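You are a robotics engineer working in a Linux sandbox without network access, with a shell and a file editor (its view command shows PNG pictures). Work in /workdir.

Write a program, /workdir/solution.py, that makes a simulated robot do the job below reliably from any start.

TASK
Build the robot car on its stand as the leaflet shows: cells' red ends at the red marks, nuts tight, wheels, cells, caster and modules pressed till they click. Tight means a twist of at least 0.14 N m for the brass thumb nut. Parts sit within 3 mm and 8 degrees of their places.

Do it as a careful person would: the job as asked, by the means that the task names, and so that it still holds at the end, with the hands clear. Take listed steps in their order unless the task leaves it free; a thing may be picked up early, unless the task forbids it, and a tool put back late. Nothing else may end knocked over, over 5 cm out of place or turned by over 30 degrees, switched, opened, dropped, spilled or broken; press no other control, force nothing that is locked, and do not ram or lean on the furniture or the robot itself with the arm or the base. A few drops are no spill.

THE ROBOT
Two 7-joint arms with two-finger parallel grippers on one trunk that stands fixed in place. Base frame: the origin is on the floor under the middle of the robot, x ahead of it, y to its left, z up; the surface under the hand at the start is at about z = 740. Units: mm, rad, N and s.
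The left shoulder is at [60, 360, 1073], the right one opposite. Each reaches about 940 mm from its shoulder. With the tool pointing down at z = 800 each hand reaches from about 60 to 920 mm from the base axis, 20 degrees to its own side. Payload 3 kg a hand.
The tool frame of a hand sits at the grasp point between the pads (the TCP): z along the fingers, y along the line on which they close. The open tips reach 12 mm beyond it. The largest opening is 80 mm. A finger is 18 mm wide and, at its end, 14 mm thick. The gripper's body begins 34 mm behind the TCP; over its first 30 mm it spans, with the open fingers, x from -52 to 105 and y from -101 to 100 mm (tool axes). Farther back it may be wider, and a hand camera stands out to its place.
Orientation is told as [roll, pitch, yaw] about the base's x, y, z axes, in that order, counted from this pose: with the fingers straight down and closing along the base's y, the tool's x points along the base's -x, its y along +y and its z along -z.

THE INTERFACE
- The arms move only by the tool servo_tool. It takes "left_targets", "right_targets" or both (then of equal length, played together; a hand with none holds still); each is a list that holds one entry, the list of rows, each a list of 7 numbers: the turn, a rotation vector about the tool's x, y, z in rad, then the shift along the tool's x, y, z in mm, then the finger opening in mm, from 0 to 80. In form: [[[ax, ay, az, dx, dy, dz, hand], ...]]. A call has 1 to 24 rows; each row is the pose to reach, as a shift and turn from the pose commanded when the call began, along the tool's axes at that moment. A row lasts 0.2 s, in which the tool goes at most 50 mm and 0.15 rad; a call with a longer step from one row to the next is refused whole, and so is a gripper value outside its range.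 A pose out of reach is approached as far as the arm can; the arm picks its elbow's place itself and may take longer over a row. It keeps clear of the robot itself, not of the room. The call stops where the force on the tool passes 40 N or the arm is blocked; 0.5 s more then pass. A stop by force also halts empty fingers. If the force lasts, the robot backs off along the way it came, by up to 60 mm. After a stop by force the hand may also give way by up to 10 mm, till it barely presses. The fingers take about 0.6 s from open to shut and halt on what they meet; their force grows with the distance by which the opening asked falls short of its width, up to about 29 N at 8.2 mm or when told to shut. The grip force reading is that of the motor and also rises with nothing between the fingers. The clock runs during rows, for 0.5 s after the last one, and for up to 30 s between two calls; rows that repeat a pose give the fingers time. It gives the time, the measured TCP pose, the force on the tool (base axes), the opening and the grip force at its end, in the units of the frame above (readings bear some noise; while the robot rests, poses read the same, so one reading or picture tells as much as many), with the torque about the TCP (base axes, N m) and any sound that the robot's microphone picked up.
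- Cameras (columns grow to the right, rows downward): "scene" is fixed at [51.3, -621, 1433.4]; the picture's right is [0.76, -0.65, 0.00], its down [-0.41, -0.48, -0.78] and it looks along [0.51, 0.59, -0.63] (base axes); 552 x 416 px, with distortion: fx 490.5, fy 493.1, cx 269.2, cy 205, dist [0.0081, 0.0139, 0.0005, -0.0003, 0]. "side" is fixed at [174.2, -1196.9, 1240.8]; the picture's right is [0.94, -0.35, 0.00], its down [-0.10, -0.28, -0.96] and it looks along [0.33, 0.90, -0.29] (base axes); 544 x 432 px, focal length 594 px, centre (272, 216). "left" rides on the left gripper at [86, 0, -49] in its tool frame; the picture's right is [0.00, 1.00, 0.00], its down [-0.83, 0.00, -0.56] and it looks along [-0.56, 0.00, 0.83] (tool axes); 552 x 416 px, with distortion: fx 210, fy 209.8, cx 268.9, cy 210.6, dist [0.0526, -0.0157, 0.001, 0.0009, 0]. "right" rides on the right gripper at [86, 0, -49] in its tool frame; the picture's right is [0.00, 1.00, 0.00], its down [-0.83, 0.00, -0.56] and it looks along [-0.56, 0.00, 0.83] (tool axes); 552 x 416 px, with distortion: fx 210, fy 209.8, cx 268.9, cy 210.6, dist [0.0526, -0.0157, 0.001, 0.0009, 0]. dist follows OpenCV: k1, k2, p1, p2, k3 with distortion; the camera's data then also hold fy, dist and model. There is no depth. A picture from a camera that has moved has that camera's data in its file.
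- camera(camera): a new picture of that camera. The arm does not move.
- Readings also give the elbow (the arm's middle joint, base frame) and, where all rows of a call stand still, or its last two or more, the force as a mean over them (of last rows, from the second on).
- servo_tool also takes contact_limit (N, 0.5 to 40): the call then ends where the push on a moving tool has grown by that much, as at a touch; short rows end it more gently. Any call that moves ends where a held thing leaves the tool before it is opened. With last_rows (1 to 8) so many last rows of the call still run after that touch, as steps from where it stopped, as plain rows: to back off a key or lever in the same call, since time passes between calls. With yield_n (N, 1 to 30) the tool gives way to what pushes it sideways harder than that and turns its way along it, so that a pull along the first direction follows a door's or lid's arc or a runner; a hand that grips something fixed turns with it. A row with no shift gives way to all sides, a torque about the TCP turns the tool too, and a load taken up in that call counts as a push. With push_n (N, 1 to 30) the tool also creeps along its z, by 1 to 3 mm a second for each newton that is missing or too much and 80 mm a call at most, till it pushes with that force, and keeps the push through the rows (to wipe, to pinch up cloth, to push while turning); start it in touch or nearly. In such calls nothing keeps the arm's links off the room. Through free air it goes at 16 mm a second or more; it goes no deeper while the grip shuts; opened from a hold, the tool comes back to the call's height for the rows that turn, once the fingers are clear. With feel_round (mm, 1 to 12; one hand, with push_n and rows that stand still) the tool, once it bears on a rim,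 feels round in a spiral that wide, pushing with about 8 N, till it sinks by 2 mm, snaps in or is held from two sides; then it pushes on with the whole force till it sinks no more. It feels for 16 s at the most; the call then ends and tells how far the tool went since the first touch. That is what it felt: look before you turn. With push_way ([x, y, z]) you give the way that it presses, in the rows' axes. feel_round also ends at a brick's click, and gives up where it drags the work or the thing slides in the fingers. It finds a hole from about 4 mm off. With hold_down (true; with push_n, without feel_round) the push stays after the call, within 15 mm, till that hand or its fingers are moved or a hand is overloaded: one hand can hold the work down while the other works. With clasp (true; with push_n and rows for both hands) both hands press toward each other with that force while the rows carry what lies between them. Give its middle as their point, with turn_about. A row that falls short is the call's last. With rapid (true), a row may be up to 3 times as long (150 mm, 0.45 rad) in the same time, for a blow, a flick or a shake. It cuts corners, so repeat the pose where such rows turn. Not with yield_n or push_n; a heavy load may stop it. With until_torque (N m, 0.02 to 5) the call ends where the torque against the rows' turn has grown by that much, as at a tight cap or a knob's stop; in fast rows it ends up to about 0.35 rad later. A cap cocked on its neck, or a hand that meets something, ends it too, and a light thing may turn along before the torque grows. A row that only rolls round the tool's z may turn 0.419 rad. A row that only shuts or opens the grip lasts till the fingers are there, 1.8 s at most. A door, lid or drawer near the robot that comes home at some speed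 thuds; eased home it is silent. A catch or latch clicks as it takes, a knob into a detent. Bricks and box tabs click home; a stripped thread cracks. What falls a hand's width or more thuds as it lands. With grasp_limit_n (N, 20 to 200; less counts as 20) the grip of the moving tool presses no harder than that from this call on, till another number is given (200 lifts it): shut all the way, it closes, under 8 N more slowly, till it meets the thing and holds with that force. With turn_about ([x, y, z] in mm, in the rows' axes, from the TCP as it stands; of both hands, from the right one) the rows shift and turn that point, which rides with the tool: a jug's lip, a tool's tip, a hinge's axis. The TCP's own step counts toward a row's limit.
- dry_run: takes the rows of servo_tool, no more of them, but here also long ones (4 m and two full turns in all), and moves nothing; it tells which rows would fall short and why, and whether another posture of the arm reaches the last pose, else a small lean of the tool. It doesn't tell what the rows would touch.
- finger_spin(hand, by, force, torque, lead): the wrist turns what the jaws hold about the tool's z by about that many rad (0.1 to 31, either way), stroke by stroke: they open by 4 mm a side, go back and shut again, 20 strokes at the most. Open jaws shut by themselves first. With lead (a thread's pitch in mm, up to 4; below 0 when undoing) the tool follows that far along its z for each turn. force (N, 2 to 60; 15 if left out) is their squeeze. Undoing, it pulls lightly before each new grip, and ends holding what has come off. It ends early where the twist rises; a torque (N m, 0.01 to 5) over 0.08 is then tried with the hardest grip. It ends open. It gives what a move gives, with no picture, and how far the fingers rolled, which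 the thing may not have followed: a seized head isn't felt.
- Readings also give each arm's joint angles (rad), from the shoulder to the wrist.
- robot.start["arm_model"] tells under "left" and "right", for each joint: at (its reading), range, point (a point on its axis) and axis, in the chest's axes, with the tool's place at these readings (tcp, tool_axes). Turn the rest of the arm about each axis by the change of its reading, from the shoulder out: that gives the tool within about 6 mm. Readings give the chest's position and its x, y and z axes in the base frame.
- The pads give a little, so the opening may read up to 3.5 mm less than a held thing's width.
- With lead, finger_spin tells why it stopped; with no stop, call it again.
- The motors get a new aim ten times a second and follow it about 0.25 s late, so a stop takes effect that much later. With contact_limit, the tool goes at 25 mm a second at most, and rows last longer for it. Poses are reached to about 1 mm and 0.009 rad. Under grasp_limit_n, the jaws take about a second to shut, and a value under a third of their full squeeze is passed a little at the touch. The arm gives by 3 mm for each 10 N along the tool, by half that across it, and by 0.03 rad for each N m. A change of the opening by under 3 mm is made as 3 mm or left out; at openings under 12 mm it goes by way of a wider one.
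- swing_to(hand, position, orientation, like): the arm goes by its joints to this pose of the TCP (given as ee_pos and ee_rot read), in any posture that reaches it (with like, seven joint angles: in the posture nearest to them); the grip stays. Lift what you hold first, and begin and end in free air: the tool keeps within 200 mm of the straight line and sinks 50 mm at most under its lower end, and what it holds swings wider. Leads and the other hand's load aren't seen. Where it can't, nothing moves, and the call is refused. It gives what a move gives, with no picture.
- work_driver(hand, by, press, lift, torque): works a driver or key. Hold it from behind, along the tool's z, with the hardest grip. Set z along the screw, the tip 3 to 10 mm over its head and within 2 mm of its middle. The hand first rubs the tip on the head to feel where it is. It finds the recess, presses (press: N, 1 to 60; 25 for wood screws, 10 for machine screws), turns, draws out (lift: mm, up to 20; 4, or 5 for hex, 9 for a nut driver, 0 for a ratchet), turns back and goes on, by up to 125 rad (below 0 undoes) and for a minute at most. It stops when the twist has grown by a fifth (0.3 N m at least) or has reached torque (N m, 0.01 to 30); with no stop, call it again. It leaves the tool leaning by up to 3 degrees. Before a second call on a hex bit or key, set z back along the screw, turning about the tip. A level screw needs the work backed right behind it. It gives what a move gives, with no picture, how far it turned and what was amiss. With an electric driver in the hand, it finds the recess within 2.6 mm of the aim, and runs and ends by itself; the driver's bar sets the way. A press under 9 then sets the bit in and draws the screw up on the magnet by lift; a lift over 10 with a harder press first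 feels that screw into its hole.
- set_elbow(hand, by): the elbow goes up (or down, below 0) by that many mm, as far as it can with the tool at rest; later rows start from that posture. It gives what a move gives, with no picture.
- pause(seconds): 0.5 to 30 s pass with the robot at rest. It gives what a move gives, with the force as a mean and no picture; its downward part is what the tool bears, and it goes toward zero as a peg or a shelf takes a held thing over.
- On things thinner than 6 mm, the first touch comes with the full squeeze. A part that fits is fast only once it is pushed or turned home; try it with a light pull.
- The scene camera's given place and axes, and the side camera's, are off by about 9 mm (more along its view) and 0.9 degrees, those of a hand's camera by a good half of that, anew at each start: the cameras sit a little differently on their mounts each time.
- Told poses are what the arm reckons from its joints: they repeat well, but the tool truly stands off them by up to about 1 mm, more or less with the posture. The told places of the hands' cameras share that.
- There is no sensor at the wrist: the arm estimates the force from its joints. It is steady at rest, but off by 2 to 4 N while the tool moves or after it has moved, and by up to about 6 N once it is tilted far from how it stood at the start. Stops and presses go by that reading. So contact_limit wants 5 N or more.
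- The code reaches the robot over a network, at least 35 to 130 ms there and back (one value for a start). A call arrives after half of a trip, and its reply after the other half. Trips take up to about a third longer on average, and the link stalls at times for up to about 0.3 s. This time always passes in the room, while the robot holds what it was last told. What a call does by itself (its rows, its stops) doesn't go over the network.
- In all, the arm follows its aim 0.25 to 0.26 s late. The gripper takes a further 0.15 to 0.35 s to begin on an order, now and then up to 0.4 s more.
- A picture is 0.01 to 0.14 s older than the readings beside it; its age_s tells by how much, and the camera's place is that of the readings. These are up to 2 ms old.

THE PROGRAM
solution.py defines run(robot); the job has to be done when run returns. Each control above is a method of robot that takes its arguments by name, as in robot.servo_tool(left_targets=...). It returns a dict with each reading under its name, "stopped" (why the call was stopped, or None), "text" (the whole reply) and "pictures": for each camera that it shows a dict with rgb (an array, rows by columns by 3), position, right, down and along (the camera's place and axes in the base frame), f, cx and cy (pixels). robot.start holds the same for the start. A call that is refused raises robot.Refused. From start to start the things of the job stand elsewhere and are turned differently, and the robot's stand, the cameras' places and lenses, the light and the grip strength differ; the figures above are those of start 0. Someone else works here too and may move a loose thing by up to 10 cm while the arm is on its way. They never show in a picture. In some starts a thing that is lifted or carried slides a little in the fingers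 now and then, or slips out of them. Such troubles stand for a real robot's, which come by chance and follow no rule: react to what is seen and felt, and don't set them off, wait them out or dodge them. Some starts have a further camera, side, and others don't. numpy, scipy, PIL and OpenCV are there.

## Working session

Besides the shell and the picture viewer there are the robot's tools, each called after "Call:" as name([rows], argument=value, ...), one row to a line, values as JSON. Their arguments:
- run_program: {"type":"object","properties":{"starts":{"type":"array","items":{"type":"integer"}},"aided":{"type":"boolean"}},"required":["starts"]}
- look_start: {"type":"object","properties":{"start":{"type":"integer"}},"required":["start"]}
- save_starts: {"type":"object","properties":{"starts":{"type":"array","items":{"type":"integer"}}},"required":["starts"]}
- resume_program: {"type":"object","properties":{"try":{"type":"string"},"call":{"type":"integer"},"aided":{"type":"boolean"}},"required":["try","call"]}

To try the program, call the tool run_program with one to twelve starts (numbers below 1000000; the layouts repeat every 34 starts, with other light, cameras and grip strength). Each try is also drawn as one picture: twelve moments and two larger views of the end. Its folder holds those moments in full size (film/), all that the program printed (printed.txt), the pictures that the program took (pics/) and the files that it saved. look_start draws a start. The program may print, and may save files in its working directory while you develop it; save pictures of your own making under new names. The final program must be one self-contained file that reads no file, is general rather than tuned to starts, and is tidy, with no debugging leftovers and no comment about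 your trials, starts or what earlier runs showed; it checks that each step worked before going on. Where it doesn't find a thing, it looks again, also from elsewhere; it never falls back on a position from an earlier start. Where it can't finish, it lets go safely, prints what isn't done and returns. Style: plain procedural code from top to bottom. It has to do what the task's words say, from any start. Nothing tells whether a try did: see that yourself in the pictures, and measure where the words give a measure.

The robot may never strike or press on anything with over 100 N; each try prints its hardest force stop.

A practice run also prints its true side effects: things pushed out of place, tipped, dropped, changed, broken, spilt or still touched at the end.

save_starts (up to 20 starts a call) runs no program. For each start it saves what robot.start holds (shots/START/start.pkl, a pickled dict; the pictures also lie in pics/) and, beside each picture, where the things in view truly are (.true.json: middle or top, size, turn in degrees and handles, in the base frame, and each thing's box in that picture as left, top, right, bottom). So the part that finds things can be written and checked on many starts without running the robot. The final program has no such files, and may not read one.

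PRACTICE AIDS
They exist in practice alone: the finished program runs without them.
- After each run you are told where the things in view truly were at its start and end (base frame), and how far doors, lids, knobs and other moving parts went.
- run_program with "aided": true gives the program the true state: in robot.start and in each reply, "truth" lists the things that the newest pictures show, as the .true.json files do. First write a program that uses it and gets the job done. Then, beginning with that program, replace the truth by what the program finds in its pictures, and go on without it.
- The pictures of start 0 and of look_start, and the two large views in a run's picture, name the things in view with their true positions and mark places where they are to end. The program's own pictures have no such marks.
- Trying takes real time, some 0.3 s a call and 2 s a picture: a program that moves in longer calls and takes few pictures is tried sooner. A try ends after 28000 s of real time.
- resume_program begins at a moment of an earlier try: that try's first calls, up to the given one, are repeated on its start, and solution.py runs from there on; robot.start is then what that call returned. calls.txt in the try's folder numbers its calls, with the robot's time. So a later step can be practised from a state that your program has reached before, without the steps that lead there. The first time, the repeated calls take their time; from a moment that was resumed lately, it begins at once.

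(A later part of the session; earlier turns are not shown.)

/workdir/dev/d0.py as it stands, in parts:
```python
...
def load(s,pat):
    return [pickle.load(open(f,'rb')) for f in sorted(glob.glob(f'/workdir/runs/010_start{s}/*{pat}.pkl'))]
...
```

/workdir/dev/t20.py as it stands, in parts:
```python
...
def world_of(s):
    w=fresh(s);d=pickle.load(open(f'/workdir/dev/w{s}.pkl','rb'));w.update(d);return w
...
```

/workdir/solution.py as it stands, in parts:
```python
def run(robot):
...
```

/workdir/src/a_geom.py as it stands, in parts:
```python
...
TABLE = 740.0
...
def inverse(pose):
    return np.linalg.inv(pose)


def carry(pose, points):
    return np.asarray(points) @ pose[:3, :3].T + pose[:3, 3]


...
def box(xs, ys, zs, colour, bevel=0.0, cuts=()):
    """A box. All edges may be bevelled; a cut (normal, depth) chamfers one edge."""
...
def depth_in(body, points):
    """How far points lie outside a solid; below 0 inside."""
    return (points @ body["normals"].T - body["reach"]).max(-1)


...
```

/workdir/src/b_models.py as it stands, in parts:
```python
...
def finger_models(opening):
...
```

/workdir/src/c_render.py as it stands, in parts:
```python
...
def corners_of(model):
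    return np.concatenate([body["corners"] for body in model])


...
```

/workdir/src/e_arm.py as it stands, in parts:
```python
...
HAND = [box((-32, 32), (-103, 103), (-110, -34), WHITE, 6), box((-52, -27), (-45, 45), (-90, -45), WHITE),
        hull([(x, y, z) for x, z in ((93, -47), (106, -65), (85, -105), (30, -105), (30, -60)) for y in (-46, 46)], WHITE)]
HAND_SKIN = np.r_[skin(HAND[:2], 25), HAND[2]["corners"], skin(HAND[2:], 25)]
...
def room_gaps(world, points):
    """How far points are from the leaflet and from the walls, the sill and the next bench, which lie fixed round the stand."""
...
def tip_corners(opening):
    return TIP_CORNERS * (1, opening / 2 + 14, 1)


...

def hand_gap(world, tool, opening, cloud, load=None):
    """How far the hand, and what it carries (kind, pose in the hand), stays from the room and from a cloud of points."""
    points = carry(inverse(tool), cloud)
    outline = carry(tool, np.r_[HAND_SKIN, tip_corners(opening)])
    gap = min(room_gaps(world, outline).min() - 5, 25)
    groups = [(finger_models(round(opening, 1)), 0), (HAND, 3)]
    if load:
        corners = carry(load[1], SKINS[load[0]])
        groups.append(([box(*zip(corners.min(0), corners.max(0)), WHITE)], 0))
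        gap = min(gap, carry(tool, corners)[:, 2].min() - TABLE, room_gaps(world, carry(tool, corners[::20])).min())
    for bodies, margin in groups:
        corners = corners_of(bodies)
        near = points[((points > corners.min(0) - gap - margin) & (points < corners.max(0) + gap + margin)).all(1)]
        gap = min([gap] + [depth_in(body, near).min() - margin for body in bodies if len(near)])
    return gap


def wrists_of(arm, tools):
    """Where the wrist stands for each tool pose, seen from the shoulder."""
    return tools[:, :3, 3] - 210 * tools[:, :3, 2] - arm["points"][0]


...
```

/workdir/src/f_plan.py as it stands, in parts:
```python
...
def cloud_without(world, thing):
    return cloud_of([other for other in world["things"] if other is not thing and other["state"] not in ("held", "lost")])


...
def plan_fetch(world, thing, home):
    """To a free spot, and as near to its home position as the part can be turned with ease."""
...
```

```bash
cd /workdir && cat src/g_move.py src/h_track.py
```

```text
# ---------------------------------------------------------------- moving and looking

class Setback(Exception):
    """Something did not go as planned, and the step has to be taken up anew."""


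def note(world, reply):
    """Takes in the robot's readings, the clicks that it heard, and the loss of a part from the fingers."""
    world["clicks"] += sum(line.count("snap") + line.count("click") for line in reply["text"].splitlines() if line.startswith("heard"))
    for side, arm in world["arms"].items():
        turn = Rotation.from_euler("xyz", reply[side + "_ee_rot"]).as_matrix() @ DOWN
        arm.update(tool=frame(reply[side + "_ee_pos"], turn), joints=np.array(reply[side + "_joint angles"]),
                   opening=reply[side + "_finger_gap"], force=np.array(reply[side + "_force"]))
    for arm in world["arms"].values():
        thing = arm["load"]
        if thing and arm["opening"] < thing["width"] - 5:
            arm["load"] = None
            thing.update(pose=arm["tool"] @ thing["in hand"], state="lost")
            raise Setback("it slipped out of the fingers")
    return reply


def order(world, control, **arguments):
    try:
        return note(world, getattr(world["robot"], control)(**arguments))
    except world["robot"].Refused as refusal:
        raise Setback(f"the robot refused: {refusal}") from None


def play(world, arm, rows, **options):
    rows = [[float(value) for value in row] for row in rows]
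    return order(world, "servo_tool", **{arm["side"] + "_targets": [rows]}, **options)


def glide(world, arm, goal, pace=35, **options):
    """Moves the tool along a straight line, by so many mm a row."""
    while True:
        move = inverse(arm["tool"]) @ goal
        whole = np.r_[turn_of(move), move[:3, 3]]
        count = int(max(length(whole[3:]) / pace, length(whole[:3]) / 0.12)) + 1
        rows = [[*(whole * min(k, count) / count), arm["order"]] for k in range(1, min(count + 2, 25))]
        reply = play(world, arm, rows, **options)
        if count < 24 or reply["stopped"]:
            return reply


def settle(world, arm, goal):
    """Glides to a pose, and once or twice more while the tool stands off it."""
    for _ in range(3):
        glide(world, arm, goal, pace=20)
        move = inverse(arm["tool"]) @ goal
        if length(move[:3, 3]) < 0.45 and length(turn_of(move)) < 0.008:
            break


def set_fingers(world, arm, opening):
    arm["order"] = min(opening, 80.0)
    return play(world, arm, [[0, 0, 0, 0, 0, 0, arm["order"]]] * 3)


def stages(arm, start, end):
    """Splits a swing till the tool keeps near the straight line in each part."""
    places = chain(arm, np.linspace(start, end, 9))[0][:, :3, 3]
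    astray = np.linalg.norm(places - np.linspace(places[0], places[-1], 9), axis=1).max()
    if astray < 130 and places[:, 2].min() > min(places[0, 2], places[-1, 2]) - 30:
        return [end]
    return stages(arm, start, (start + end) / 2) + stages(arm, (start + end) / 2, end)


def swing(world, arm, joints):
    """Takes the arm to a posture, clear of everything; the other arm makes room first."""
    other = other_arm(world, arm)
    if joints is not arm["parked"] and np.abs(other["joints"] - other["parked"]).max() > 0.1:
        swing(world, other, other["parked"])
    way = route(world, arm, joints, cloud_of([thing for thing in world["things"] if thing is not arm["load"]]))
    if way is None:
        raise Setback("no clear way for the arm")
    for start, end in zip([arm["joints"]] + way, way):
        for stage in stages(arm, start, end):
            tool = chain(arm, stage[None])[0][0]
            orientation = Rotation.from_matrix(tool[:3, :3] @ DOWN).as_euler("xyz")
            reply = order(world, "swing_to", hand=arm["side"], position=tool[:3, 3].tolist(), orientation=orientation.tolist(), like=stage.tolist())
            if reply["stopped"]:
                raise Setback("the arm was stopped on its way")
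    order(world, "pause", seconds=0.5)


def picture_from(world, arm):
    return world["robot"].camera(camera=arm["side"])["pictures"][arm["side"]]


def look(world, arm):
    """A view from the hand's camera. What the hand holds counts as part of the hand."""
    view = view_of(picture_from(world, arm), arm["tool"], arm["mount"], arm["opening"])
    if arm["load"]:
        view["hand"].append((MODELS[arm["load"]["kind"]], inverse(arm["mount"]) @ arm["load"]["in hand"]))
    return view


def load_of(arm):
    return arm["load"] and (arm["load"]["kind"], arm["load"]["in hand"])


def look_aside(world, arm, point):
    """Steps aside for a second view of a point, so that its distance can be told. Gives that view, if there is room."""
    cloud = cloud_of([thing for thing in world["things"] if thing is not arm["load"]])
    tools = np.array([shift(80 * np.cos(angle), 80 * np.sin(angle), 10) @ arm["tool"] for angle in np.arange(12) * np.pi / 6])
    joints, reached = solve_joints(arm, tools, np.tile(arm["joints"], (len(tools), 1)))
    rays = np.array([carry(inverse(tool @ arm["mount"]), point) for tool in [arm["tool"], *tools]])
    ranges = np.linalg.norm(rays, axis=1)
    angles = np.arccos(rays[1:] @ rays[0] / ranges[1:] / ranges[0])
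    shown = (rays[1:, 1] < 0.05 * rays[1:, 2]) & (rays[1:, 1] > -0.75 * rays[1:, 2])
    for k in np.argsort(-angles / ranges[1:] * np.where(shown, 1, 0.1)):
        if reached[k] and arm_gaps(world, arm, joints[k:k + 1], cloud)[0] > 10 and np.abs(joints[k] - arm["joints"]).max() < 0.55:
            if all(hand_gap(world, frame(share * (tools[k] - arm["tool"])[:3, 3]) @ arm["tool"], arm["opening"], cloud[::2], load_of(arm)) > 10
                   for share in (0.5, 1)):
                home = arm["tool"]
                glide(world, arm, tools[k])
                view = look(world, arm)
                glide(world, arm, home)
                return [view]
    return []


def look_at(world, point, distance, unlike=()):
    """Brings a hand's camera to this distance from a point, to another side than in some earlier views."""
    tools = []
    for yaw, pitch in itertools.product(range(0, 360, 30), (10, 25)):
        tool = spin(Z, yaw) @ spin(Y, pitch) @ frame(turn=DOWN)
        tools.append(frame(point - carry(tool @ DESIGN_MOUNT, (0, -0.2 * distance, distance))) @ tool)
    extra = np.array([sum(6 * ramp(length((tool @ DESIGN_MOUNT - view["camera"])[:3, 3]), 0.6 * distance, 0) for view in unlike) for tool in tools])
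    cloud, options = cloud_of(world["things"]), []
    for arm in world["arms"].values():
        turns = [length(turn_of(inverse(arm["tool"]) @ tool)) for tool in tools]
        idle = np.abs(arm["joints"] - arm["parked"]).max() < 0.1
        options.append((*best_pose(world, arm, tools, 80, cloud, extra + turns + 2 * idle, rise=0), arm))
    cost, _, joints, arm = min(options, key=lambda option: option[0])
    if cost == np.inf:
        raise Setback("no room to look from")
    swing(world, arm, joints)
    return look(world, arm)


# ---------------------------------------------------------------- keeping track of the things

COUNTS = {kind: 2 if kind in ("motor", "wheel", "cell", "lamp", "nut") else 1 for kind in KINDS}
STATIONS = [("right", 450, -130, 960, 0, 0), ("right", 450, -420, 960, 0, 0), ("right", 740, -420, 960, 0, 0),
            ("right", 700, -130, 980, 0, 10), ("right", 580, 0, 980, 0, 10),
            ("left", 450, 280, 960, 0, 0), ("left", 700, 260, 980, 0, 10), ("left", 640, 250, 960, 70, 10), ("left", 500, 250, 960, 90, 10)]


def middle_at(thing):
    return carry(thing["pose"], middle_of(MODELS[thing["kind"]]))


def drawn(things):
    return [(MODELS[thing["kind"]], thing["pose"]) for thing in things if thing["kind"] != "board" and thing["state"] not in ("held", "lost")]


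def neighbours(world, thing):
    """The other things that may hide a thing or touch its outline."""
    near = cKDTree(cloud_of([thing])[::10])
    return drawn([other for other in world["things"] if other is not thing and near.query(cloud_of([other])[1::20])[0].min() < 50])


def on_table(world, place):
    if "car" not in world:
        return 450 < place[0] < 900 and abs(place[1]) < 300
    x, y, _ = carry(inverse(world["car"]["pose"]), place)
    return room_gaps(world, np.r_[place[:2], TABLE + 10][None])[0] > -5 and place[0] > 250 and y > -600 and (abs(y) > 53 or abs(x + 24) > 88)


def settled(world, kind, pose):
    """A found pose, set to the way of resting that it is close to."""
    rest = min((rest for rest, _, _ in KINDS[kind][1]), key=lambda rest: tilt_between(kind, rest, pose))
    middle = carry(pose, middle_of(MODELS[kind]))
    floor = floor_at(world, kind, middle)
    if kind == "chassis":
        return frame(pose[:3, 3]) @ spin(Z, heading(pose[:2, 0]))
    if tilt_between(kind, rest, pose) > 7 or abs(carry(pose, SKINS[kind])[:, 2].min() - floor) > 3:
        return pose
    up = rest[2, :3]
    if kind in ROUND:
        axis = ROUND[kind]
        up = (up @ axis) * axis + length(np.cross(up, axis)) * np.cross(axis, np.cross(pose[2, :3], axis)) / length(np.cross(pose[2, :3], axis))
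    pose = frame(turn=np.cross(pose[:3, :3] @ up, Z)) @ pose
    return resting(kind, pose, middle, 0, floor)


def find(world, kind, views, allowed, known, expected=None):
    """The pose of a thing of a kind, if the views clearly show one outside what the known things cover."""
    frees = [clear_of(view, drawn(known)) for view in views]
    quality, pose = search(kind, views, frees, allowed, functools.partial(floor_at, world), expected)
    log("find", kind, quality)
    return settled(world, kind, pose) if quality > 0.5 else None


def take_stock(world, views):
    """Adds the things that are still unknown, as far as the views show them."""
    for kind, count in COUNTS.items():
        for _ in range(count - sum(thing["kind"] == kind for thing in world["things"])):
            pose = find(world, kind, views, functools.partial(on_table, world), world["things"])
            if pose is None:
                break
            thing = {"kind": kind, "pose": pose, "state": "fitted" if kind == "chassis" else "loose"}
            world["things"].append(thing)
            if kind == "chassis":
                world["car"] = thing
                world["leaflet"] = find_leaflet(views, [clear_of(view, drawn([thing])) for view in views], pose)
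            if kind == "deck" and "board" not in world:
                world["board"] = {"kind": "board", "pose": pose, "state": "fixed"}
                world["things"].append(world["board"])


def survey(world):
    """Looks the table over with both hands' cameras, and learns from the same pictures how these sit on the hands."""
    shots = {side: [] for side in world["arms"]}
    for side, x, y, z, yaw, pitch in STATIONS:
        arm = world["arms"][side]
        tool = shift(x, y, z) @ spin(Z, yaw) @ spin(Y, pitch) @ frame(turn=DOWN)
        swing(world, arm, postures(world, arm, tool[None], cloud_of([]), 0)[1][0])
        shots[side].append((picture_from(world, arm), arm["tool"]))
    views = []
    for side, arm in world["arms"].items():
        arm["mount"] = mount_from([picture for picture, _ in shots[side]], arm["opening"])[0]
        views += [view_of(picture, tool, arm["mount"], arm["opening"]) for picture, tool in shots[side]]
    take_stock(world, views)


def spot_again(world, thing, views, radius):
    """Looks for a loose thing within a radius of where it was. Tells whether it is there."""
    last = middle_at(thing)
    pose = find(world, thing["kind"], views, lambda place: length((place - last)[:2]) < radius,
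                [other for other in world["things"] if other is not thing], thing["pose"])
    if pose is not None:
        thing.update(pose=pose, state="loose")
    return pose is not None


def refine(world, thing, views, slack, sigmas=(1.5, 1.2, 1, 1)):
    """A thing's pose, fitted closely to the views, and how well it agrees with them."""
    ground = carry(thing["pose"], SKINS[thing["kind"]])[:, 2].min()
    return fit(MODELS[thing["kind"]], thing["pose"], views, slack, sigmas, neighbours(world, thing), ground=ground)


def is_there(world, thing, view):
    """Whether a view shows a thing where it is thought to be."""
    score = match(view, clear_of(view, []), thing["kind"], thing["pose"], 1)[0]
    log("there", score)
    return score > 0.4


def locate_host(world, host, views):
    """Measures where the car and the part that takes the next one stand, as the working hand sees them."""
    fitted = [thing for thing in world["things"] if thing["state"] == "fitted"]
    base = next((thing for thing in fitted if thing["kind"] == "deck"), world["car"])
    pose, agreement = refine(world, base, views, (2, 2, 1.5, 0.3, 0.3, 0.7), (2, 1.5, 1.2, 1, 1))
    change = pose @ inverse(base["pose"])
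    for thing in fitted:
        thing["pose"] = change @ thing["pose"]
    if host is not base:
        host["pose"], agreement = refine(world, host, views, (0.3, 0.3, 0.3, 0.4, 0.4, 0.4))
    return agreement


def in_hand(arm, view, pose, slack=(2, 0.7, 2, 0.7, 6, 0.7), sigmas=(2.5, 2, 1.5, 1.2, 1, 1)):
    """The held part fitted to a view: its pose in the hand and how well it agrees."""
    kind = arm["load"]["kind"]
    seen, agreement = fit(MODELS[kind], pose, [dict(view, camera=arm["mount"], hand=view["hand"][:1])], slack, sigmas)
    return same_twin(kind, seen, pose), agreement


def locate_load(arm, view):
    """Measures how the held part sits in the hand. Gives how far it has slid since it was gripped.

    One camera tells distance poorly, but with the same error each time, so slides are told against a picture taken at the grip.
    """
    load = arm["load"]
    seen, agreement = in_hand(arm, view, load["first seen"])
    then, now = (project(view["lens"], carry(inverse(arm["mount"]) @ pose, SKINS[load["kind"]][::5])) for pose in (load["first seen"], seen))
    pixels = np.linalg.norm(now - then, axis=1).mean()
    start = seen @ inverse(load["first seen"]) @ load["gripped"] if pixels > 2 else load["gripped"]
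    load["in hand"], tight = in_hand(arm, view, start, (0.15, 0.7, 0.5, 0.7, 1.5, 0.7), (1.2, 1, 1))
    log("load", agreement, "px", pixels, rel(load["kind"], seen, load["first seen"]), "tight", tight, rel(load["kind"], load["in hand"], load["gripped"]))
    return gap_between(load["kind"], start, load["gripped"])
```

```bash
cd /workdir && cat src/i_job.py dev/dbg.py dev/t17.py dev/t25.py dev/d0.py dev/sv.py
```

```text
# ---------------------------------------------------------------- handling the parts

def take_aim(world, thing, plan):
    """Brings the open hand over a part and measures where that lies. Gives the pose in which to grip it."""
    arm, kind = plan["arm"], thing["kind"]
    if arm["order"] != min(80, plan["width"] + 24):
        set_fingers(world, arm, plan["width"] + 24)
    swing(world, arm, plan["above"])
    views = [look(world, arm)]
    views += look_aside(world, arm, middle_at(thing))
    if not spot_again(world, thing, views, 25 + 0.3 * np.ptp(SKINS[kind], axis=0).max()):
        thing["state"] = "lost"
        show(views, thing, [])
        raise Setback("it is not where it was")
    thing["pose"] = same_twin(kind, thing["pose"], plan["pose"])
    if gap_between(kind, thing["pose"], plan["pose"]) > 8:
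        log("otherwise", inverse(plan["pose"]) @ thing["pose"])
        show(views, thing, [])
        raise Setback("it lies otherwise than thought")
    lean = 3 if kind in ASKEW else 0.4
    thing["pose"], agreement = refine(world, thing, views, (2, 2, 0.6, lean, lean, 4))
    thing["pose"] = same_twin(kind, thing["pose"], plan["pose"])
    log("found", agreement, inverse(plan["pose"]) @ thing["pose"])
    arm["order"] = opening_for(kind, plan["width"])
    glide(world, arm, shift(z=22) @ thing["pose"] @ plan["grip"])
    views.append(look(world, arm))
    if not is_there(world, thing, views[-1]):
        show(views, thing, [])
        glide(world, arm, shift(z=RISE - 22) @ arm["tool"])
        raise Setback("it has been moved")
    before = thing["pose"]
    thing["pose"], agreement = refine(world, thing, views, (1, 1, 0.4, lean, lean, 2), (1.2, 1, 1))
    thing["pose"] = same_twin(kind, thing["pose"], plan["pose"])
    log("hover", agreement, inverse(before) @ thing["pose"])
    show(views, thing, neighbours(world, thing))
    return thing["pose"] @ plan["grip"]


def pick(world, thing, plan):
    arm, kind = plan["arm"], thing["kind"]
    goal = take_aim(world, thing, plan)
    glide(world, arm, shift(z=16) @ goal)
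    reply = glide(world, arm, goal, pace=4, contact_limit=7)
    log("down", bool(reply["stopped"]), inverse(goal) @ arm["tool"], arm["force"])
    if (arm["tool"] - goal)[2, 3] > 2:
        glide(world, arm, shift(z=RISE) @ goal)
        raise Setback("the fingers met something")
    off = inverse(arm["tool"]) @ goal
    set_fingers(world, arm, 0)
    log("shut", arm["opening"], plan["width"], inverse(goal) @ arm["tool"], arm["force"])
    if not -3.5 < arm["opening"] - plan["width"] < 1.5:
        set_fingers(world, arm, opening_for(kind, plan["width"]))
        glide(world, arm, shift(z=RISE) @ goal)
        raise Setback("the fingers did not take it as planned")
    gripped = frame(off[:3, 3] * (1, 0, 1), turn_of(off) * (0, 1, 0)) @ inverse(plan["grip"])
    thing.update({"state": "held", "in hand": gripped, "gripped": gripped, "width": plan["width"]})
    arm["load"] = thing
    glide(world, arm, shift(z=4) @ arm["tool"], pace=4)
    view = look(world, arm)
    thing["first seen"], agreement = in_hand(arm, view, gripped)
    log("first", agreement, rel(kind, thing["first seen"], gripped))
    show_load([view], arm)
    glide(world, arm, shift(z=RISE) @ goal, pace=15)


def let_go(world, arm, opening):
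    thing, arm["load"] = arm["load"], None
    thing.update(pose=arm["tool"] @ thing["in hand"], state="loose")
    set_fingers(world, arm, opening)


def set_down(world, thing, plan):
    arm, kind = plan["arm"], thing["kind"]
    swing(world, arm, plan["over"])
    views = [look(world, arm)]
    locate_load(arm, views[0])
    show_load(views, arm)
    goal = plan["goal"] @ inverse(thing["in hand"])
    glide(world, arm, shift(z=6) @ goal)
    reply = glide(world, arm, shift(z=-0.3) @ goal, pace=1.2, contact_limit=5)
    log("set", bool(reply["stopped"]), (arm["tool"] - goal)[:3, 3], arm["force"])
    let_go(world, arm, opening_for(kind, plan["width"]))
    glide(world, arm, shift(z=20) @ arm["tool"], pace=8)
    glide(world, arm, shift(z=RISE) @ goal)
    thing["moved"] = True
    thing["pose"] = before = settled(world, kind, thing["pose"])
    views = [look(world, arm)]
    if not spot_again(world, thing, views, 40):
        thing["state"] = "lost"
    log("rests", inverse(before) @ same_twin(kind, thing["pose"], before))
    show(views, thing, [])


def push(world, arm, way, force, aside=np.zeros(3), **options):
    turn = arm["tool"][:3, :3]
    return play(world, arm, [[0, 0, 0, *(aside @ turn), arm["order"]]] * 7, push_n=force, push_way=(way @ turn).tolist(), **options)


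def press(world, arm, way, clicks, goal):
    """Pushes straight, harder by steps, till a further click is heard; then eases off."""
    start = arm["tool"][:3, 3]
    for force in (4, 8, 12, 16, 20, 24, 28, 32):
        if world["clicks"] > clicks:
            break
        drift = start - arm["tool"][:3, 3]
        reply = push(world, arm, way, force, drift - way * (drift @ way))
        log("  press", force, reply["stopped"], (arm["tool"] - goal)[:3, 3], arm["force"], arm["opening"])
    push(world, arm, way, 1)
    log("  eased", (arm["tool"] - goal)[:3, 3], arm["force"])
    return world["clicks"] > clicks


def line_up(world, thing, step, plan):
    """Holds a part just short of its seat. Gives the hand's pose with the part at home."""
    arm, host, way = plan["arm"], step["host"], step["way"]
    swing(world, arm, plan["over"])
    views = [look(world, arm)]
    locate_load(arm, views[0])
    views += look_aside(world, arm, seat_of(step)[:3, 3])
    before = host["pose"]
    agreement = locate_host(world, host, views)
    log("host", agreement, inverse(before) @ host["pose"])
    near = frame(-way * (step["depth"] + 6)) @ host["pose"] @ plan["seat"] @ inverse(thing["in hand"])
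    if way[2] == 0:
        glide(world, arm, shift(z=35) @ near)
    glide(world, arm, near, pace=20)
    views.append(look(world, arm))
    locate_load(arm, views[-1])
    before = host["pose"]
    agreement = locate_host(world, host, views)
    log("host", agreement, inverse(before) @ host["pose"])
    goal = host["pose"] @ plan["seat"] @ inverse(thing["in hand"])
    settle(world, arm, frame(-way * (step["depth"] + 2)) @ goal)
    show(views, host, neighbours(world, host))
    show_load(views[-1:], arm)
    log("aim", inverse(frame(-way * (step["depth"] + 2)) @ goal) @ arm["tool"], arm["force"])
    return goal


def screw_down(world, arm, goal):
    for k in range(5):
        reply = order(world, "finger_spin", hand=arm["side"], by=20, force=15, torque=0.2, lead=2)
        log("spin", reply["stopped"], reply["text"].split("chest axes")[-1][60:], (arm["tool"] - goal)[:3, 3])
        if (arm["tool"] - goal)[2, 3] < 1.5:
            break


def press_with_tips(world, arm, thing, step, clicks):
    """Presses a part that lies loose in its seat down with the shut fingertips."""
    top = cloud_of([thing])[:, 2].max()
    tool = hand_pose(np.r_[middle_at(thing)[:2], top + 8.9], Y * np.sign(arm["tool"][1, 1]), Z, 0)
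    glide(world, arm, shift(z=25) @ tool)
    set_fingers(world, arm, 0)
    reply = glide(world, arm, tool, pace=2, contact_limit=6)
    log("touch", bool(reply["stopped"]), (arm["tool"] - tool)[:3, 3], arm["force"])
    press(world, arm, -Z, clicks, tool)
    glide(world, arm, shift(z=25) @ tool, pace=8)


def put_in(world, thing, step, plan):
    arm, kind, host, way = plan["arm"], thing["kind"], step["host"], step["way"]
    goal = line_up(world, thing, step, plan)
    clicks = world["clicks"]
    reply = glide(world, arm, frame(-way * step["short"]) @ goal, pace=1.5, contact_limit=6)
    left = (goal - arm["tool"])[:3, 3] @ way
    log("in", bool(reply["stopped"]), (arm["tool"] - goal)[:3, 3], arm["force"])
    if left > max(step["depth"] - 1.5, step["short"] + 1.5) and kind != "nut" and world["clicks"] == clicks:
        reply = push(world, arm, way, 10, feel_round=3)
        log("feel", reply["stopped"], reply["text"].split("chest axes")[-1][60:], (arm["tool"] - goal)[:3, 3], arm["force"])
    if kind == "nut":
        arm["load"] = None
        screw_down(world, arm, goal)
        arm["load"] = thing
        thing["width"] = 0
    elif kind not in ("cell", "motor", "deck"):
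        press(world, arm, way, clicks, goal)
    let_go(world, arm, GRIPS[kind][2] + 4)
    if way[2] == 0:
        glide(world, arm, frame(-way * 12) @ arm["tool"], pace=8)
    glide(world, arm, shift(z=25) @ arm["tool"], pace=8)
    thing.update(pose=seat_of(step), state="fitted")
    if kind == "cell" and world["clicks"] == clicks:
        press_with_tips(world, arm, thing, step, clicks)
    glide(world, arm, shift(z=35) @ arm["tool"])
    set_fingers(world, arm, 80)
    views = [look(world, arm)]
    views += look_aside(world, arm, seat_of(step)[:3, 3])
    locate_host(world, host, views)
    thing["pose"] = seat_of(step)
    pose, agreement = refine(world, thing, views, (2, 2, 3, 3, 3, 3), (2, 1.5, 1.2, 1, 1))
    log("check", world["clicks"] > clicks, agreement, inverse(seat_of(step)) @ same_twin(kind, pose, seat_of(step)))
    show(views, thing, neighbours(world, thing))


def find_lost(world, thing):
    views = []
    for distance in (200, 280):
        views.append(look_at(world, middle_at(thing), distance, views))
        if spot_again(world, thing, views, 180):
            return
    raise Setback("it can't be found")


def fit_part(world, step):
    """Takes a part to its seat, turning it over on the table first where that is needed."""
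    loose = [thing for thing in world["things"] if thing["kind"] == step["kind"] and thing["state"] != "fitted"]
    if not loose:
        return None
    seat = seat_of(step)
    thing = min(loose, key=lambda thing: length(middle_at(thing) - seat[:3, 3]) + 10 * (thing["kind"] == "motor") * tilt_between("motor", thing["pose"], seat))
    for _ in range(6):
        try:
            if thing["state"] == "lost":
                find_lost(world, thing)
            plan = plan_move(world, thing, step)
            if plan is None:
                log("no plan")
                return None
            log_plan(step, plan)
            pick(world, thing, plan)
            if "goal" in plan:
                set_down(world, thing, plan)
            else:
                put_in(world, thing, step, plan)
                return thing
        except Setback as setback:
            log("setback", setback)
    return None


def begin(robot):
    world = {"robot": robot, "arms": {side: arm_from(robot.start, side) for side in ("left", "right")}, "things": [], "done": {}, "clicks": 0}
    note(world, robot.start)
    survey(world)
    world["done"]["chassis"] = world["car"]
    return world


def run(robot):
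    world = begin(robot)
    for step in leaflet_steps():
        if step["name"] in world["done"] or step["host"] not in world["done"]:
            continue
        checkpoint(world, step)
        step["host"] = world["done"][step["host"]]
        thing = fit_part(world, step)
        if thing:
            world["done"][step["name"]] = thing
    checkpoint(world, {"name": "end"})


# ================================================================ DEV ONLY
import pickle, time, json, os, glob, traceback
np.set_printoptions(precision=1, suppress=True, linewidth=200)
class D: calls = 0; n = 0; t = 0; name = 'start'; cpu0 = time.process_time(); real0 = time.time(); file = None; k = 0
def fmt(a):
    if isinstance(a, np.ndarray) and a.shape == (4, 4): return '[' + ' '.join(f'{v:.1f}' for v in a[:3, 3]) + ' | ' + ' '.join(f'{v:.1f}' for v in np.degrees(turn_of(a))) + ']'
    if isinstance(a, np.ndarray): return '(' + ' '.join(f'{v:.1f}' for v in a.ravel()) + ')'
    if isinstance(a, float): return f'{a:.2f}'
    return str(a)
def log(*a):
    if D.file is None: D.file = open('log.txt', 'a')
    D.file.write(f'{D.calls} ' + ' '.join(fmt(x) for x in a) + '\n'); D.file.flush()
def rel(kind, a, b): m = middle_of(MODELS[kind]); return frame(carry(a, m) - carry(b, m), (a @ inverse(b))[:3, :3])
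def lean_of(T): return np.degrees(np.arccos(np.clip(-T[2, 2], -1, 1))) * np.sign(-T[2, 0])
def log_plan(step, p):
    end = p['goal'] if 'goal' in p else step['host']['pose'] @ p['seat']
    log('PLAN', 'set' if 'goal' in p else 'fit', p['arm']['side'], f"lean {lean_of(p['pose'] @ p['grip']):.0f}>{lean_of(end @ p['grip']):.0f} w {p['width']} cost {p['cost']:.0f}", p['pose'][:3, 3], end[:3, 3])
def slim(v): return {'rgb': v['rgb'].astype(np.uint8), 'camera': v['camera'], 'lens': (v['lens']['matrix'], v['lens']['dist']), 'opening': v.get('opening'), 'hand': [(next((k for k, m in MODELS.items() if m is h[0]), None), h[1]) for h in v['hand']]}
def kind_of(m): return next(k for k, x in MODELS.items() if x is m)
def show(views, thing, others):
    D.n += 1; log('show', D.n)
    pickle.dump({'views': [slim(v) for v in views], 'items': [(thing['kind'], thing['pose'])] + [(kind_of(m), p) for m, p in others], 'name': D.name}, open(f'show{D.n:03d}.pk', 'wb'))
def show_load(views, arm):
    show([dict(v, camera=arm['mount'], hand=v['hand'][:1]) for v in views], {'kind': arm['load']['kind'], 'pose': arm['load']['in hand']}, [])
_view_of = view_of
def view_of(picture, tool, mount, opening): return dict(_view_of(picture, tool, mount, opening), opening=opening)
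_take_stock = take_stock
def take_stock(world, views):
    D.n += 1; pickle.dump({'views': [slim(v) for v in views], 'items': [], 'name': 'stock'}, open(f'show{D.n:03d}.pk', 'wb'))
    _take_stock(world, views); log('stock', D.n, {k: c - sum(t['kind'] == k for t in world['things']) for k, c in COUNTS.items() if c != sum(t['kind'] == k for t in world['things'])})
class Stop(BaseException): pass
def checkpoint(world, step):
    D.name = step['name']; D.k += 1
    log(f'=== {D.name} t={D.t:.0f} cpu={time.process_time() - D.cpu0:.0f} real={time.time() - D.real0:.0f}')
    pickle.dump(({k: v for k, v in world.items() if k != 'robot'}, D.t, D.calls), open(f'world_{D.calls:04d}.pk', 'wb'))
    if CONFIG.get('until') == D.name: raise Stop()
class Spy:
    def __init__(s, robot): s.robot = robot; s.start = robot.start; s.Refused = robot.Refused
    def __getattr__(s, name):
        def call(**kw):
            t0 = time.time()
            try: r = getattr(s.robot, name)(**kw)
            except s.Refused as e: log('REFUSED', name, str(e)[:300]); D.calls += CONFIG.get('count_refused', 0); raise
            D.calls += 1; D.t = r.get('t', D.t)
            with open('texts.txt', 'a') as f: f.write(f"{D.calls} {name} real={time.time() - t0:.1f} pics={list(r.get('pictures', {}))} { {k: v for k, v in kw.items() if 'targets' not in k and k not in ('like', 'position', 'orientation')} } {r.get('text')!r}\n")
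            if r.get('stopped') and 'contact_limit' not in kw: log('STOPPED', name, r['stopped'])
            for line in (r.get('text') or '').split('\n'):
                if any(w in line.lower() for w in ('sound', 'click', 'thud', 'heard', 'microphone')): log('SOUND', line[:200])
            return r
        return call
CONFIG = json.load(open('/workdir/dev/config.json'))
_begin, _run, _steps = begin, run, leaflet_steps
def leaflet_steps(): return [s for s in _steps() if s['name'] not in CONFIG.get('skip', [])]
def begin(robot):
    if robot.start['t'] < 0.5: return _begin(robot)
    best = None
    for folder in CONFIG['resume']:
        for f in glob.glob(f'/workdir/runs/{folder}/world_*.pk'):
            w, t, calls = pickle.load(open(f, 'rb'))
            e = abs(t - robot.start['t']) + sum(np.abs(a['joints'] - robot.start[h + '_joint angles']).sum() * 100 for h, a in w['arms'].items())
            if best is None or e < best[0]: best = (e, w, calls, f)
    log('resumed', best[3], best[0]); w = best[1]; D.calls = best[2]; D.t = robot.start['t']; w['robot'] = robot; w.setdefault('clicks', 0); note(w, robot.start); return w
def run(robot):
    try: _run(Spy(robot))
    except Stop: pass
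    except Exception: log(traceback.format_exc()); print(traceback.format_exc()[-700:])
    log(f'END t={D.t:.0f} cpu={time.process_time() - D.cpu0:.0f} real={time.time() - D.real0:.0f}')
from t20 import *
le=lambda T:np.degrees(np.arccos(min(1,-T[2,2])))*np.sign(-T[2,0])
def apply_set(w,th,p):
    y=max(range(0,360,5),key=lambda y:np.trace((spin(Z,y)@p['rest']@inverse(same_twin(th['kind'],p['goal'],spin(Z,y)@p['rest'])))[:3,:3]));th['pose']=resting(th['kind'],p['rest'],carry(p['goal'],middle_of(MODELS[th['kind']])),y,740);th['moved']=1
if __name__=='__main__':
  for s in map(int,sys.argv[1:]):
    w=world_of(s);named={'chassis':w['car']};out=[];t0=time.time()
    for st in leaflet_steps():
        st['host']=named[st['host']];seat=seat_of(st);c=[t for t in w['things'] if t['kind']==st['kind'] and t['state']=='loose']
        if not c: out.append(st['name']+' none');continue
        th=min(c,key=lambda t:length(t['pose'][:3,3]-seat[:3,3])+(10*tilt_between('motor',t['pose'],seat) if t['kind']=='motor' else 0));txt=st['name'].replace('left ','L').replace('right ','R')[:5];bad=False
        for a in range(4):
            t=time.time();p=plan_move(w,th,st)
            if p is None: txt+=f" FAIL{tuple(int(v) for v in carry(inverse(w['car']['pose']),middle_at(th))[:2])}";bad=True;break
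            bad|=p['cost']>22 or a>1
            if 'goal' in p:
                txt+=f" {p['arm']['side'][0]}{le(p['pose']@p['grip']):.0f}>{le(p['goal']@p['grip']):.0f}[{p['cost']:.0f}]";apply_set(w,th,p)
            else: txt+=f" {p['arm']['side'][0].upper()}{le(p['pose']@p['grip']):.0f}>{le(st['host']['pose']@p['seat']@p['grip']):.0f}[{p['cost']:.0f}]";break
        th['pose']=seat;th['state']='fitted';named[st['name']]=th
        if bad: out.append(txt)
    print(s,w['car']['pose'][:2,3].round(),'; '.join(out),f'T={time.time()-t0:.0f}',flush=True)
# can every part be fetched at the very start?
from t17 import *
HOME={st['kind']:st.get('home',LEVEL) for st in leaflet_steps()}
for s in map(int,sys.argv[1:]):
    w=world_of(s);out=[];t0=time.time()
    for th in w['things']:
        if th['state']!='loose': continue
        rest=min((r for r,_,_ in KINDS[th['kind']][1]),key=lambda r:tilt_between(th['kind'],r,th['pose']))
        p=plan_setting(w,th,rest)
        if p is None or p['cost']>13: out.append(f"{th['kind']}{tuple(int(v) for v in carry(inverse(w['car']['pose']),middle_at(th))[:2])} "+('FAIL' if p is None else f"{p['cost']:.0f}"))
    print(s,w['car']['pose'][:2,3].round(),'; '.join(out),f'T={time.time()-t0:.0f}',flush=True)
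import sys,glob,pickle,time,json
for f in sorted(glob.glob('/workdir/src/*.py')): exec(compile(open(f).read(),f,'exec'))
LOG=[]
def log(*a): LOG.append(a)
np.set_printoptions(precision=2,suppress=True,linewidth=170)
N=frame((86,0,-49),Rotation.from_matrix(np.array([[0,1,0],[-.8268,0,-.5625],[-.5625,0,.8268]]).T).as_matrix())
def load(s,pat):
    return [pickle.load(open(f,'rb')) for f in sorted(glob.glob(f'/workdir/runs/010_start{s}/*{pat}.pkl'))]
def truth(s): return json.load(open(f'/workdir/shots/{s%34}/pics/000_scene.true.json'))['things']
from scipy.spatial.transform import Rotation as Rot
MOUNTS=pickle.load(open('/workdir/dev/mounts.pkl','rb'))
def V(s,pat): return [dict(view_of(p,frame(*p['tool']),MOUNTS[s,p['hand']],p['gap']),p=p) for p in load(s,pat)]
def tile(ims,out,W=1900):
    rows=[];cur=[]
    for i in ims:
        if cur and sum(c.shape[1] for c in cur)+i.shape[1]>W: rows.append(cur);cur=[]
        cur.append(i)
    rows.append(cur);R=[]
    W=max(sum(c.shape[1] for c in r) for r in rows)
    for r in rows:
        h=max(c.shape[0] for c in r);a=np.zeros((h,W,3),np.uint8);x=0
        for c in r: a[:c.shape[0],x:x+c.shape[1]]=c;x+=c.shape[1]
        R.append(a)
    cv2.imwrite('/workdir/v/'+out+'.png',np.vstack(R))
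def overlay(v,things,z=4,margin=10,win=None,text=None,lines=True):
    lens=v['lens'];items=items_in(v,*things[0],things[1:])
    if win is None: win=window_of(lens,carry(items[0][1],corners_of(items[0][0])),margin)
    img=v['rgb'][win[1]:win[3],win[0]:win[2]]
    if not img.size: return np.zeros((10,10,3),np.uint8)
    img=(255*(np.clip(cv2.resize(img,None,fx=z,fy=z,interpolation=cv2.INTER_CUBIC),0,255)/255)**0.7).astype(np.uint8)
    ys,xs=np.mgrid[:img.shape[0],:img.shape[1]]
    uv=np.stack([(xs+0.5+0.5)/z-0.5+win[0],(ys+0.5+0.5)/z-0.5+win[1]],-1)
    fl=cv2.undistortPoints(uv.reshape(-1,1,2),lens['matrix'],lens['dist']).reshape(1,*xs.shape,2)
    M=lens['matrix'].copy();M[:2,2]=(M[:2,2]-win[:2]+0.5)*z-0.5;M[0,0]*=z;M[1,1]*=z
    L=dict(matrix=M,dist=lens['dist'],rays=np.stack([fl[...,0],fl[...,1],np.ones(fl.shape[:3])]).astype(np.float32),size=np.array(xs.shape[::-1]))
    lab=draw(L,items,np.r_[0,0,L['size']],1)['label'][0]
    e=np.zeros(lab.shape,bool);e[1:]|=lab[1:]!=lab[:-1];e[:,1:]|=lab[:,1:]!=lab[:,:-1]
    if lines: img[e]=(img[e]*0.35+np.array([0,255,60])*0.65).astype(np.uint8)
    img=img[::-1,::-1,::-1].copy()
    if text: cv2.putText(img,text,(2,11),0,.38,(0,0,0),3);cv2.putText(img,text,(2,11),0,.38,(0,255,255),1)
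    return img
def mkworld(s):
    st=pickle.load(open(f'/workdir/shots/{s}/start.pkl','rb'));arms={h:arm_from(st,h) for h in('left','right')}
    th=[{'kind':k,'pose':T,'state':'fixed' if k=='chassis' else 'loose'} for k,T in pickle.load(open(f'/workdir/dev/things{s}.pkl','rb'))]
    th.append({'kind':'board','pose':th[1]['pose'].copy(),'state':'fixed'})
    w={'arms':arms,'things':th,'car':th[0],'leaflet':pickle.load(open(f'/workdir/dev/leaf{s}.pkl','rb'))}
    w['board']=th[-1]
    th[1]['pose']=settled({},'deck',th[1]['pose']);th[-1]['pose']=th[1]['pose'].copy()
    for t in th[:-1]: t['pose']=settled(w,t['kind'],t['pose'])
    for h,a in arms.items():
        a['opening']=80.;a['tool']=frame((330,330*a['sign'],1080),np.diag([-1.,1,-1]));a['joints']=solve_joints(a,a['tool'][None],a['at'][None])[0][0]
    return w
# sv.py folder n[:views] ... [-z zoom] [-m margin] [-raw]
from d0 import *
def unslim(v):
    M,dist=v['lens'];lens=lens_of({'f':M[0,0],'fy':M[1,1],'cx':M[0,2],'cy':M[1,2],'dist':dist,'rgb':v['rgb']})
    hand=[(MODELS[k] if k else finger_models(round(v['opening'],1)),p) for k,p in v['hand']]
    free=np.ones(v['rgb'].shape[:2],bool);free[int(project(lens,carry(v['hand'][0][1],(18,0,-37)))[0,1]):]=False
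    return {'lens':lens,'rgb':v['rgb'].astype(np.float32),'camera':v['camera'],'hand':hand,'open':free,'opening':v['opening']}
def shown(folder,n):
    d=pickle.load(open(f'/workdir/runs/{folder}/show{int(n):03d}.pk','rb'))
    return [unslim(v) for v in d['views']],d['items'],d['name']
if __name__=='__main__':
    a=sys.argv[2:];z=3;m=14;raw=False;ims=[]
    if '-z' in a: i=a.index('-z');z=int(a[i+1]);del a[i:i+2]
    if '-m' in a: i=a.index('-m');m=int(a[i+1]);del a[i:i+2]
    if '-raw' in a: a.remove('-raw');raw=True
    for x in a:
        folder=sys.argv[1]
        if '/' in x: folder,x=x.split('/')
        n,_,sel=x.partition(':');vs,items,name=shown(folder,n)
        for k,v in enumerate(vs):
            if sel and str(k) not in sel: continue
            ims.append(overlay(v,[(MODELS[kk],p) for kk,p in items],z,m,text=f'{n}:{k} {name}',lines=not raw))
    tile(ims,'s',1500)
```

```bash
cd /workdir/dev && export OMP_NUM_THREADS=1 OPENBLAS_NUM_THREADS=1 && cat t20.py && ls w*.pkl | wc -l && cat > t26.py <<'E'
from t17 import *
import cProfile,pstats
w=world_of(1);print(len(cloud_without(w,None)),{k:len(v) for k,v in SKINS.items()})
def go():
    for th in w['things'][:9]:
        if th['state']=='loose': plan_fetch(w,th,LEVEL)
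cProfile.run('go()','/tmp/p');pstats.Stats('/tmp/p').sort_stats('cumtime').print_stats(22)
E
python t26.py | cut -c1-150 | grep -v '^$'
```

```text
# survey check on all layouts -> wS.pkl
from sv import *
NAME={'motor':'gear motor','deck':'upper deck','cell':'lithium cell','caster':'ball caster','wheel':'car wheel','nut':'brass thumb nut','controller':'car controller','servo':'steering servo','lamp':'headlamp','buzzer':'car buzzer','radio':'radio module'}
def survey_views(s): return V(s,'survey') if s<12 else shown(f'0{12 if s<23 else 13}_start{s}',1)[0]
def fresh(s):
    st=pickle.load(open(f'/workdir/shots/{s}/start.pkl','rb'));w={'arms':{h:arm_from(st,h) for h in('left','right')},'things':[]}
    for a in w['arms'].values(): a.update(joints=a['parked'].copy(),opening=80.,tool=chain(a,a['parked'][None])[0][0])
    return w
def world_of(s):
    w=fresh(s);d=pickle.load(open(f'/workdir/dev/w{s}.pkl','rb'));w.update(d);return w
def errors(w,s):
    out=[]
    for t in w['things']:
        if t['kind'] in NAME:
            e=min(length(middle_at(t)-x['centre']) for x in truth(s) if x['name']==NAME[t['kind']])
            if e>4.5: out.append(f"{t['kind']} {e:.0f}")
    out+=[f'MISSING {k}' for k,c in COUNTS.items() if c!=sum(t['kind']==k for t in w['things'])]
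    return out
if __name__=='__main__':
  for s in map(int,sys.argv[1:]):
    LOG.clear();w=fresh(s);t0=time.time();take_stock(w,survey_views(s));print(s,', '.join(errors(w,s)),'| low:',' '.join(f'{a[1]} {a[2]:.2f}' for a in LOG if a[2]<.7),f'T={time.time()-t0:.0f}',flush=True)
    pickle.dump({k:v for k,v in w.items() if k!='arms'},open(f'w{s}.pkl','wb'))
34
37956 {'chassis': 15098, 'deck': 5440, 'board': 1550, 'leaflet': 7394, 'motor': 1099, 'wheel': 1847, 'caster': 736, 'cell': 708, 'nut': 359, 'servo': 
Sun Dec 27 09:03:19 2026    /tmp/p
         2311554 function calls (2311494 primitive calls) in 4.559 seconds
   Ordered by: cumulative time
   List reduced from 236 to 22 due to restriction <22>
   ncalls  tottime  percall  cumtime  percall filename:lineno(function)
        1    0.000    0.000    4.559    4.559 {built-in method builtins.exec}
        1    0.000    0.000    4.559    4.559 <string>:1(<module>)
        1    0.000    0.000    4.559    4.559 /workdir/dev/t26.py:4(go)
        7    0.005    0.001    4.559    0.651 /workdir/src/f_plan.py:239(plan_fetch)
       10    0.012    0.001    4.551    0.455 /workdir/src/f_plan.py:214(plan_setting)
       52    0.045    0.001    2.971    0.057 /workdir/src/f_plan.py:79(ranked_poses)
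      520    0.498    0.001    1.981    0.004 /workdir/src/e_arm.py:106(hand_gap)
     5652    0.115    0.000    1.477    0.000 /workdir/src/f_plan.py:188(holding_grips)
    58178    1.117    0.000    1.117    0.000 {method 'reduce' of 'numpy.ufunc' objects}
       19    0.003    0.000    0.688    0.036 /workdir/src/e_arm.py:132(postures)
        7    0.003    0.000    0.675    0.096 /workdir/src/f_plan.py:181(spot_options)
        7    0.000    0.000    0.656    0.094 /workdir/src/f_plan.py:102(best_pose)
        7    0.000    0.000    0.656    0.094 {built-in method builtins.next}
     1040    0.002    0.000    0.590    0.001 {method 'all' of 'numpy.ndarray' objects}
       38    0.126    0.003    0.567    0.015 /workdir/src/e_arm.py:44(solve_joints)
     4262    0.114    0.000    0.522    0.000 /workdir/src/a_geom.py:136(depth_in)
    46932    0.124    0.000    0.511    0.000 /workdir/src/a_geom.py:16(frame)
     1248    0.024    0.000    0.429    0.000 /workdir/src/f_plan.py:171(standing_goal)
     8467    0.005    0.000    0.429    0.000 {method 'max' of 'numpy.ndarray' objects}
    32051    0.080    0.000    0.421    0.000 /workdir/src/a_geom.py:28(spin)
```

```bash
cd /workdir && python - <<'E'
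import re
p='src/a_geom.py';s=open(p).read()
s=s.replace('''    return (points @ body["normals"].T - body["reach"]).max(-1)
''','''    return (np.inner(body["normals"], points).T - body["reach"]).T.max(0)


def within(points, corners, margin):
    """The points that lie in the box round some corners."""
    for k, (low, high) in enumerate(zip(corners.min(0) - margin, corners.max(0) + margin)):
        points = points[(points[:, k] > low) & (points[:, k] < high)]
    return points
''')
open(p,'w').write(s)
p='src/e_arm.py';s=open(p).read()
a=s.index('def hand_gap');b=s.index('def wrists_of')
s=s[:a]+'''def hand_gap(world, tool, opening, cloud, load=None):
    """How far the hand, and what it carries (kind, pose in the hand), stays from the room and from a cloud of points."""
    outline = carry(tool, np.r_[HAND_SKIN, tip_corners(opening)])
    gap = min(room_gaps(world, outline).min() - 5, 20)
    fingers = finger_models(round(opening, 1))
    groups = [(fingers[:4], 0), (fingers[4:], 0), (HAND[:2], 3), (HAND[2:], 3)]
    if load:
        corners = carry(load[1], SKINS[load[0]])
        groups.append(([box(*zip(corners.min(0), corners.max(0)), WHITE)], 0))
        outline = np.r_[outline, carry(tool, corners[::10])]
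        gap = min(gap, carry(tool, corners)[:, 2].min() - TABLE, room_gaps(world, carry(tool, corners[::20])).min())
    points = carry(inverse(tool), within(cloud, outline, 25))
    for bodies, margin in groups:
        near = within(points, corners_of(bodies), max(gap, 0) + margin)
        gap = min([gap] + [depth_in(body, near).min() - margin for body in bodies if len(near)])
    return gap


'''+s[b:]
open(p,'w').write(s)
E
cd dev; export OMP_NUM_THREADS=1 OPENBLAS_NUM_THREADS=1; python t26.py | cut -c1-150 | grep -v '^$' | sed -n 3,16p
(python t25.py $(seq 0 2 33) > /tmp/a.txt & python t25.py $(seq 1 2 33) > /tmp/b.txt; wait); cat /tmp/a.txt /tmp/b.txt | sort -n
```

```text
         2323400 function calls (2323340 primitive calls) in 3.017 seconds
   Ordered by: cumulative time
   List reduced from 237 to 22 due to restriction <22>
   ncalls  tottime  percall  cumtime  percall filename:lineno(function)
        1    0.000    0.000    3.017    3.017 {built-in method builtins.exec}
        1    0.000    0.000    3.016    3.016 <string>:1(<module>)
        1    0.000    0.000    3.016    3.016 /workdir/dev/t26.py:4(go)
        7    0.004    0.001    3.016    0.431 /workdir/src/f_plan.py:239(plan_fetch)
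       10    0.012    0.001    3.010    0.301 /workdir/src/f_plan.py:214(plan_setting)
       52    0.040    0.001    1.476    0.028 /workdir/src/f_plan.py:79(ranked_poses)
     5652    0.111    0.000    1.434    0.000 /workdir/src/f_plan.py:188(holding_grips)
       19    0.003    0.000    0.619    0.033 /workdir/src/e_arm.py:133(postures)
      520    0.012    0.000    0.589    0.001 /workdir/src/e_arm.py:106(hand_gap)
       38    0.110    0.003    0.506    0.013 /workdir/src/e_arm.py:44(solve_joints)
0 [676. -20.]  T=11
1 [726.  79.] nut(88, -53) 15 T=10
2 [675. -69.] controller(105, 5) FAIL T=11
3 [676.  31.]  T=14
4 [675. -70.]  T=13
5 [675. -70.]  T=12
6 [675. -20.] radio(252, -289) FAIL T=11
7 [675.  29.]  T=11
8 [726. -20.] buzzer(114, 6) FAIL T=11
9 [726.  81.]  T=9
10 [676. -19.]  T=9
11 [675. -69.] buzzer(114, 37) 13 T=12
12 [675. -20.]  T=10
13 [726. -70.] buzzer(97, 10) 18 T=10
14 [677.  31.]  T=8
15 [676. -70.]  T=10
16 [777. -20.]  T=7
17 [676. -70.]  T=12
18 [725. -20.] lamp(93, 18) FAIL T=11
19 [726.  29.] controller(105, 19) FAIL; radio(195, -275) 14; nut(121, -50) 14 T=8
20 [676.  30.]  T=9
21 [677.  31.]  T=12
22 [676. -20.]  T=11
23 [677.  30.]  T=13
24 [726. -70.]  T=8
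25 [775. -70.] radio(157, -232) 16 T=7
26 [676. -20.]  T=9
27 [676. -68.] controller(258, -373) FAIL T=8
28 [677.  80.]  T=9
29 [726. -19.] nut(120, -37) FAIL T=11
30 [775. -71.]  T=13
31 [675. -70.]  T=9
32 [676. -70.] deck(-9, 200) FAIL T=8
33 [676.  30.]  T=11
```

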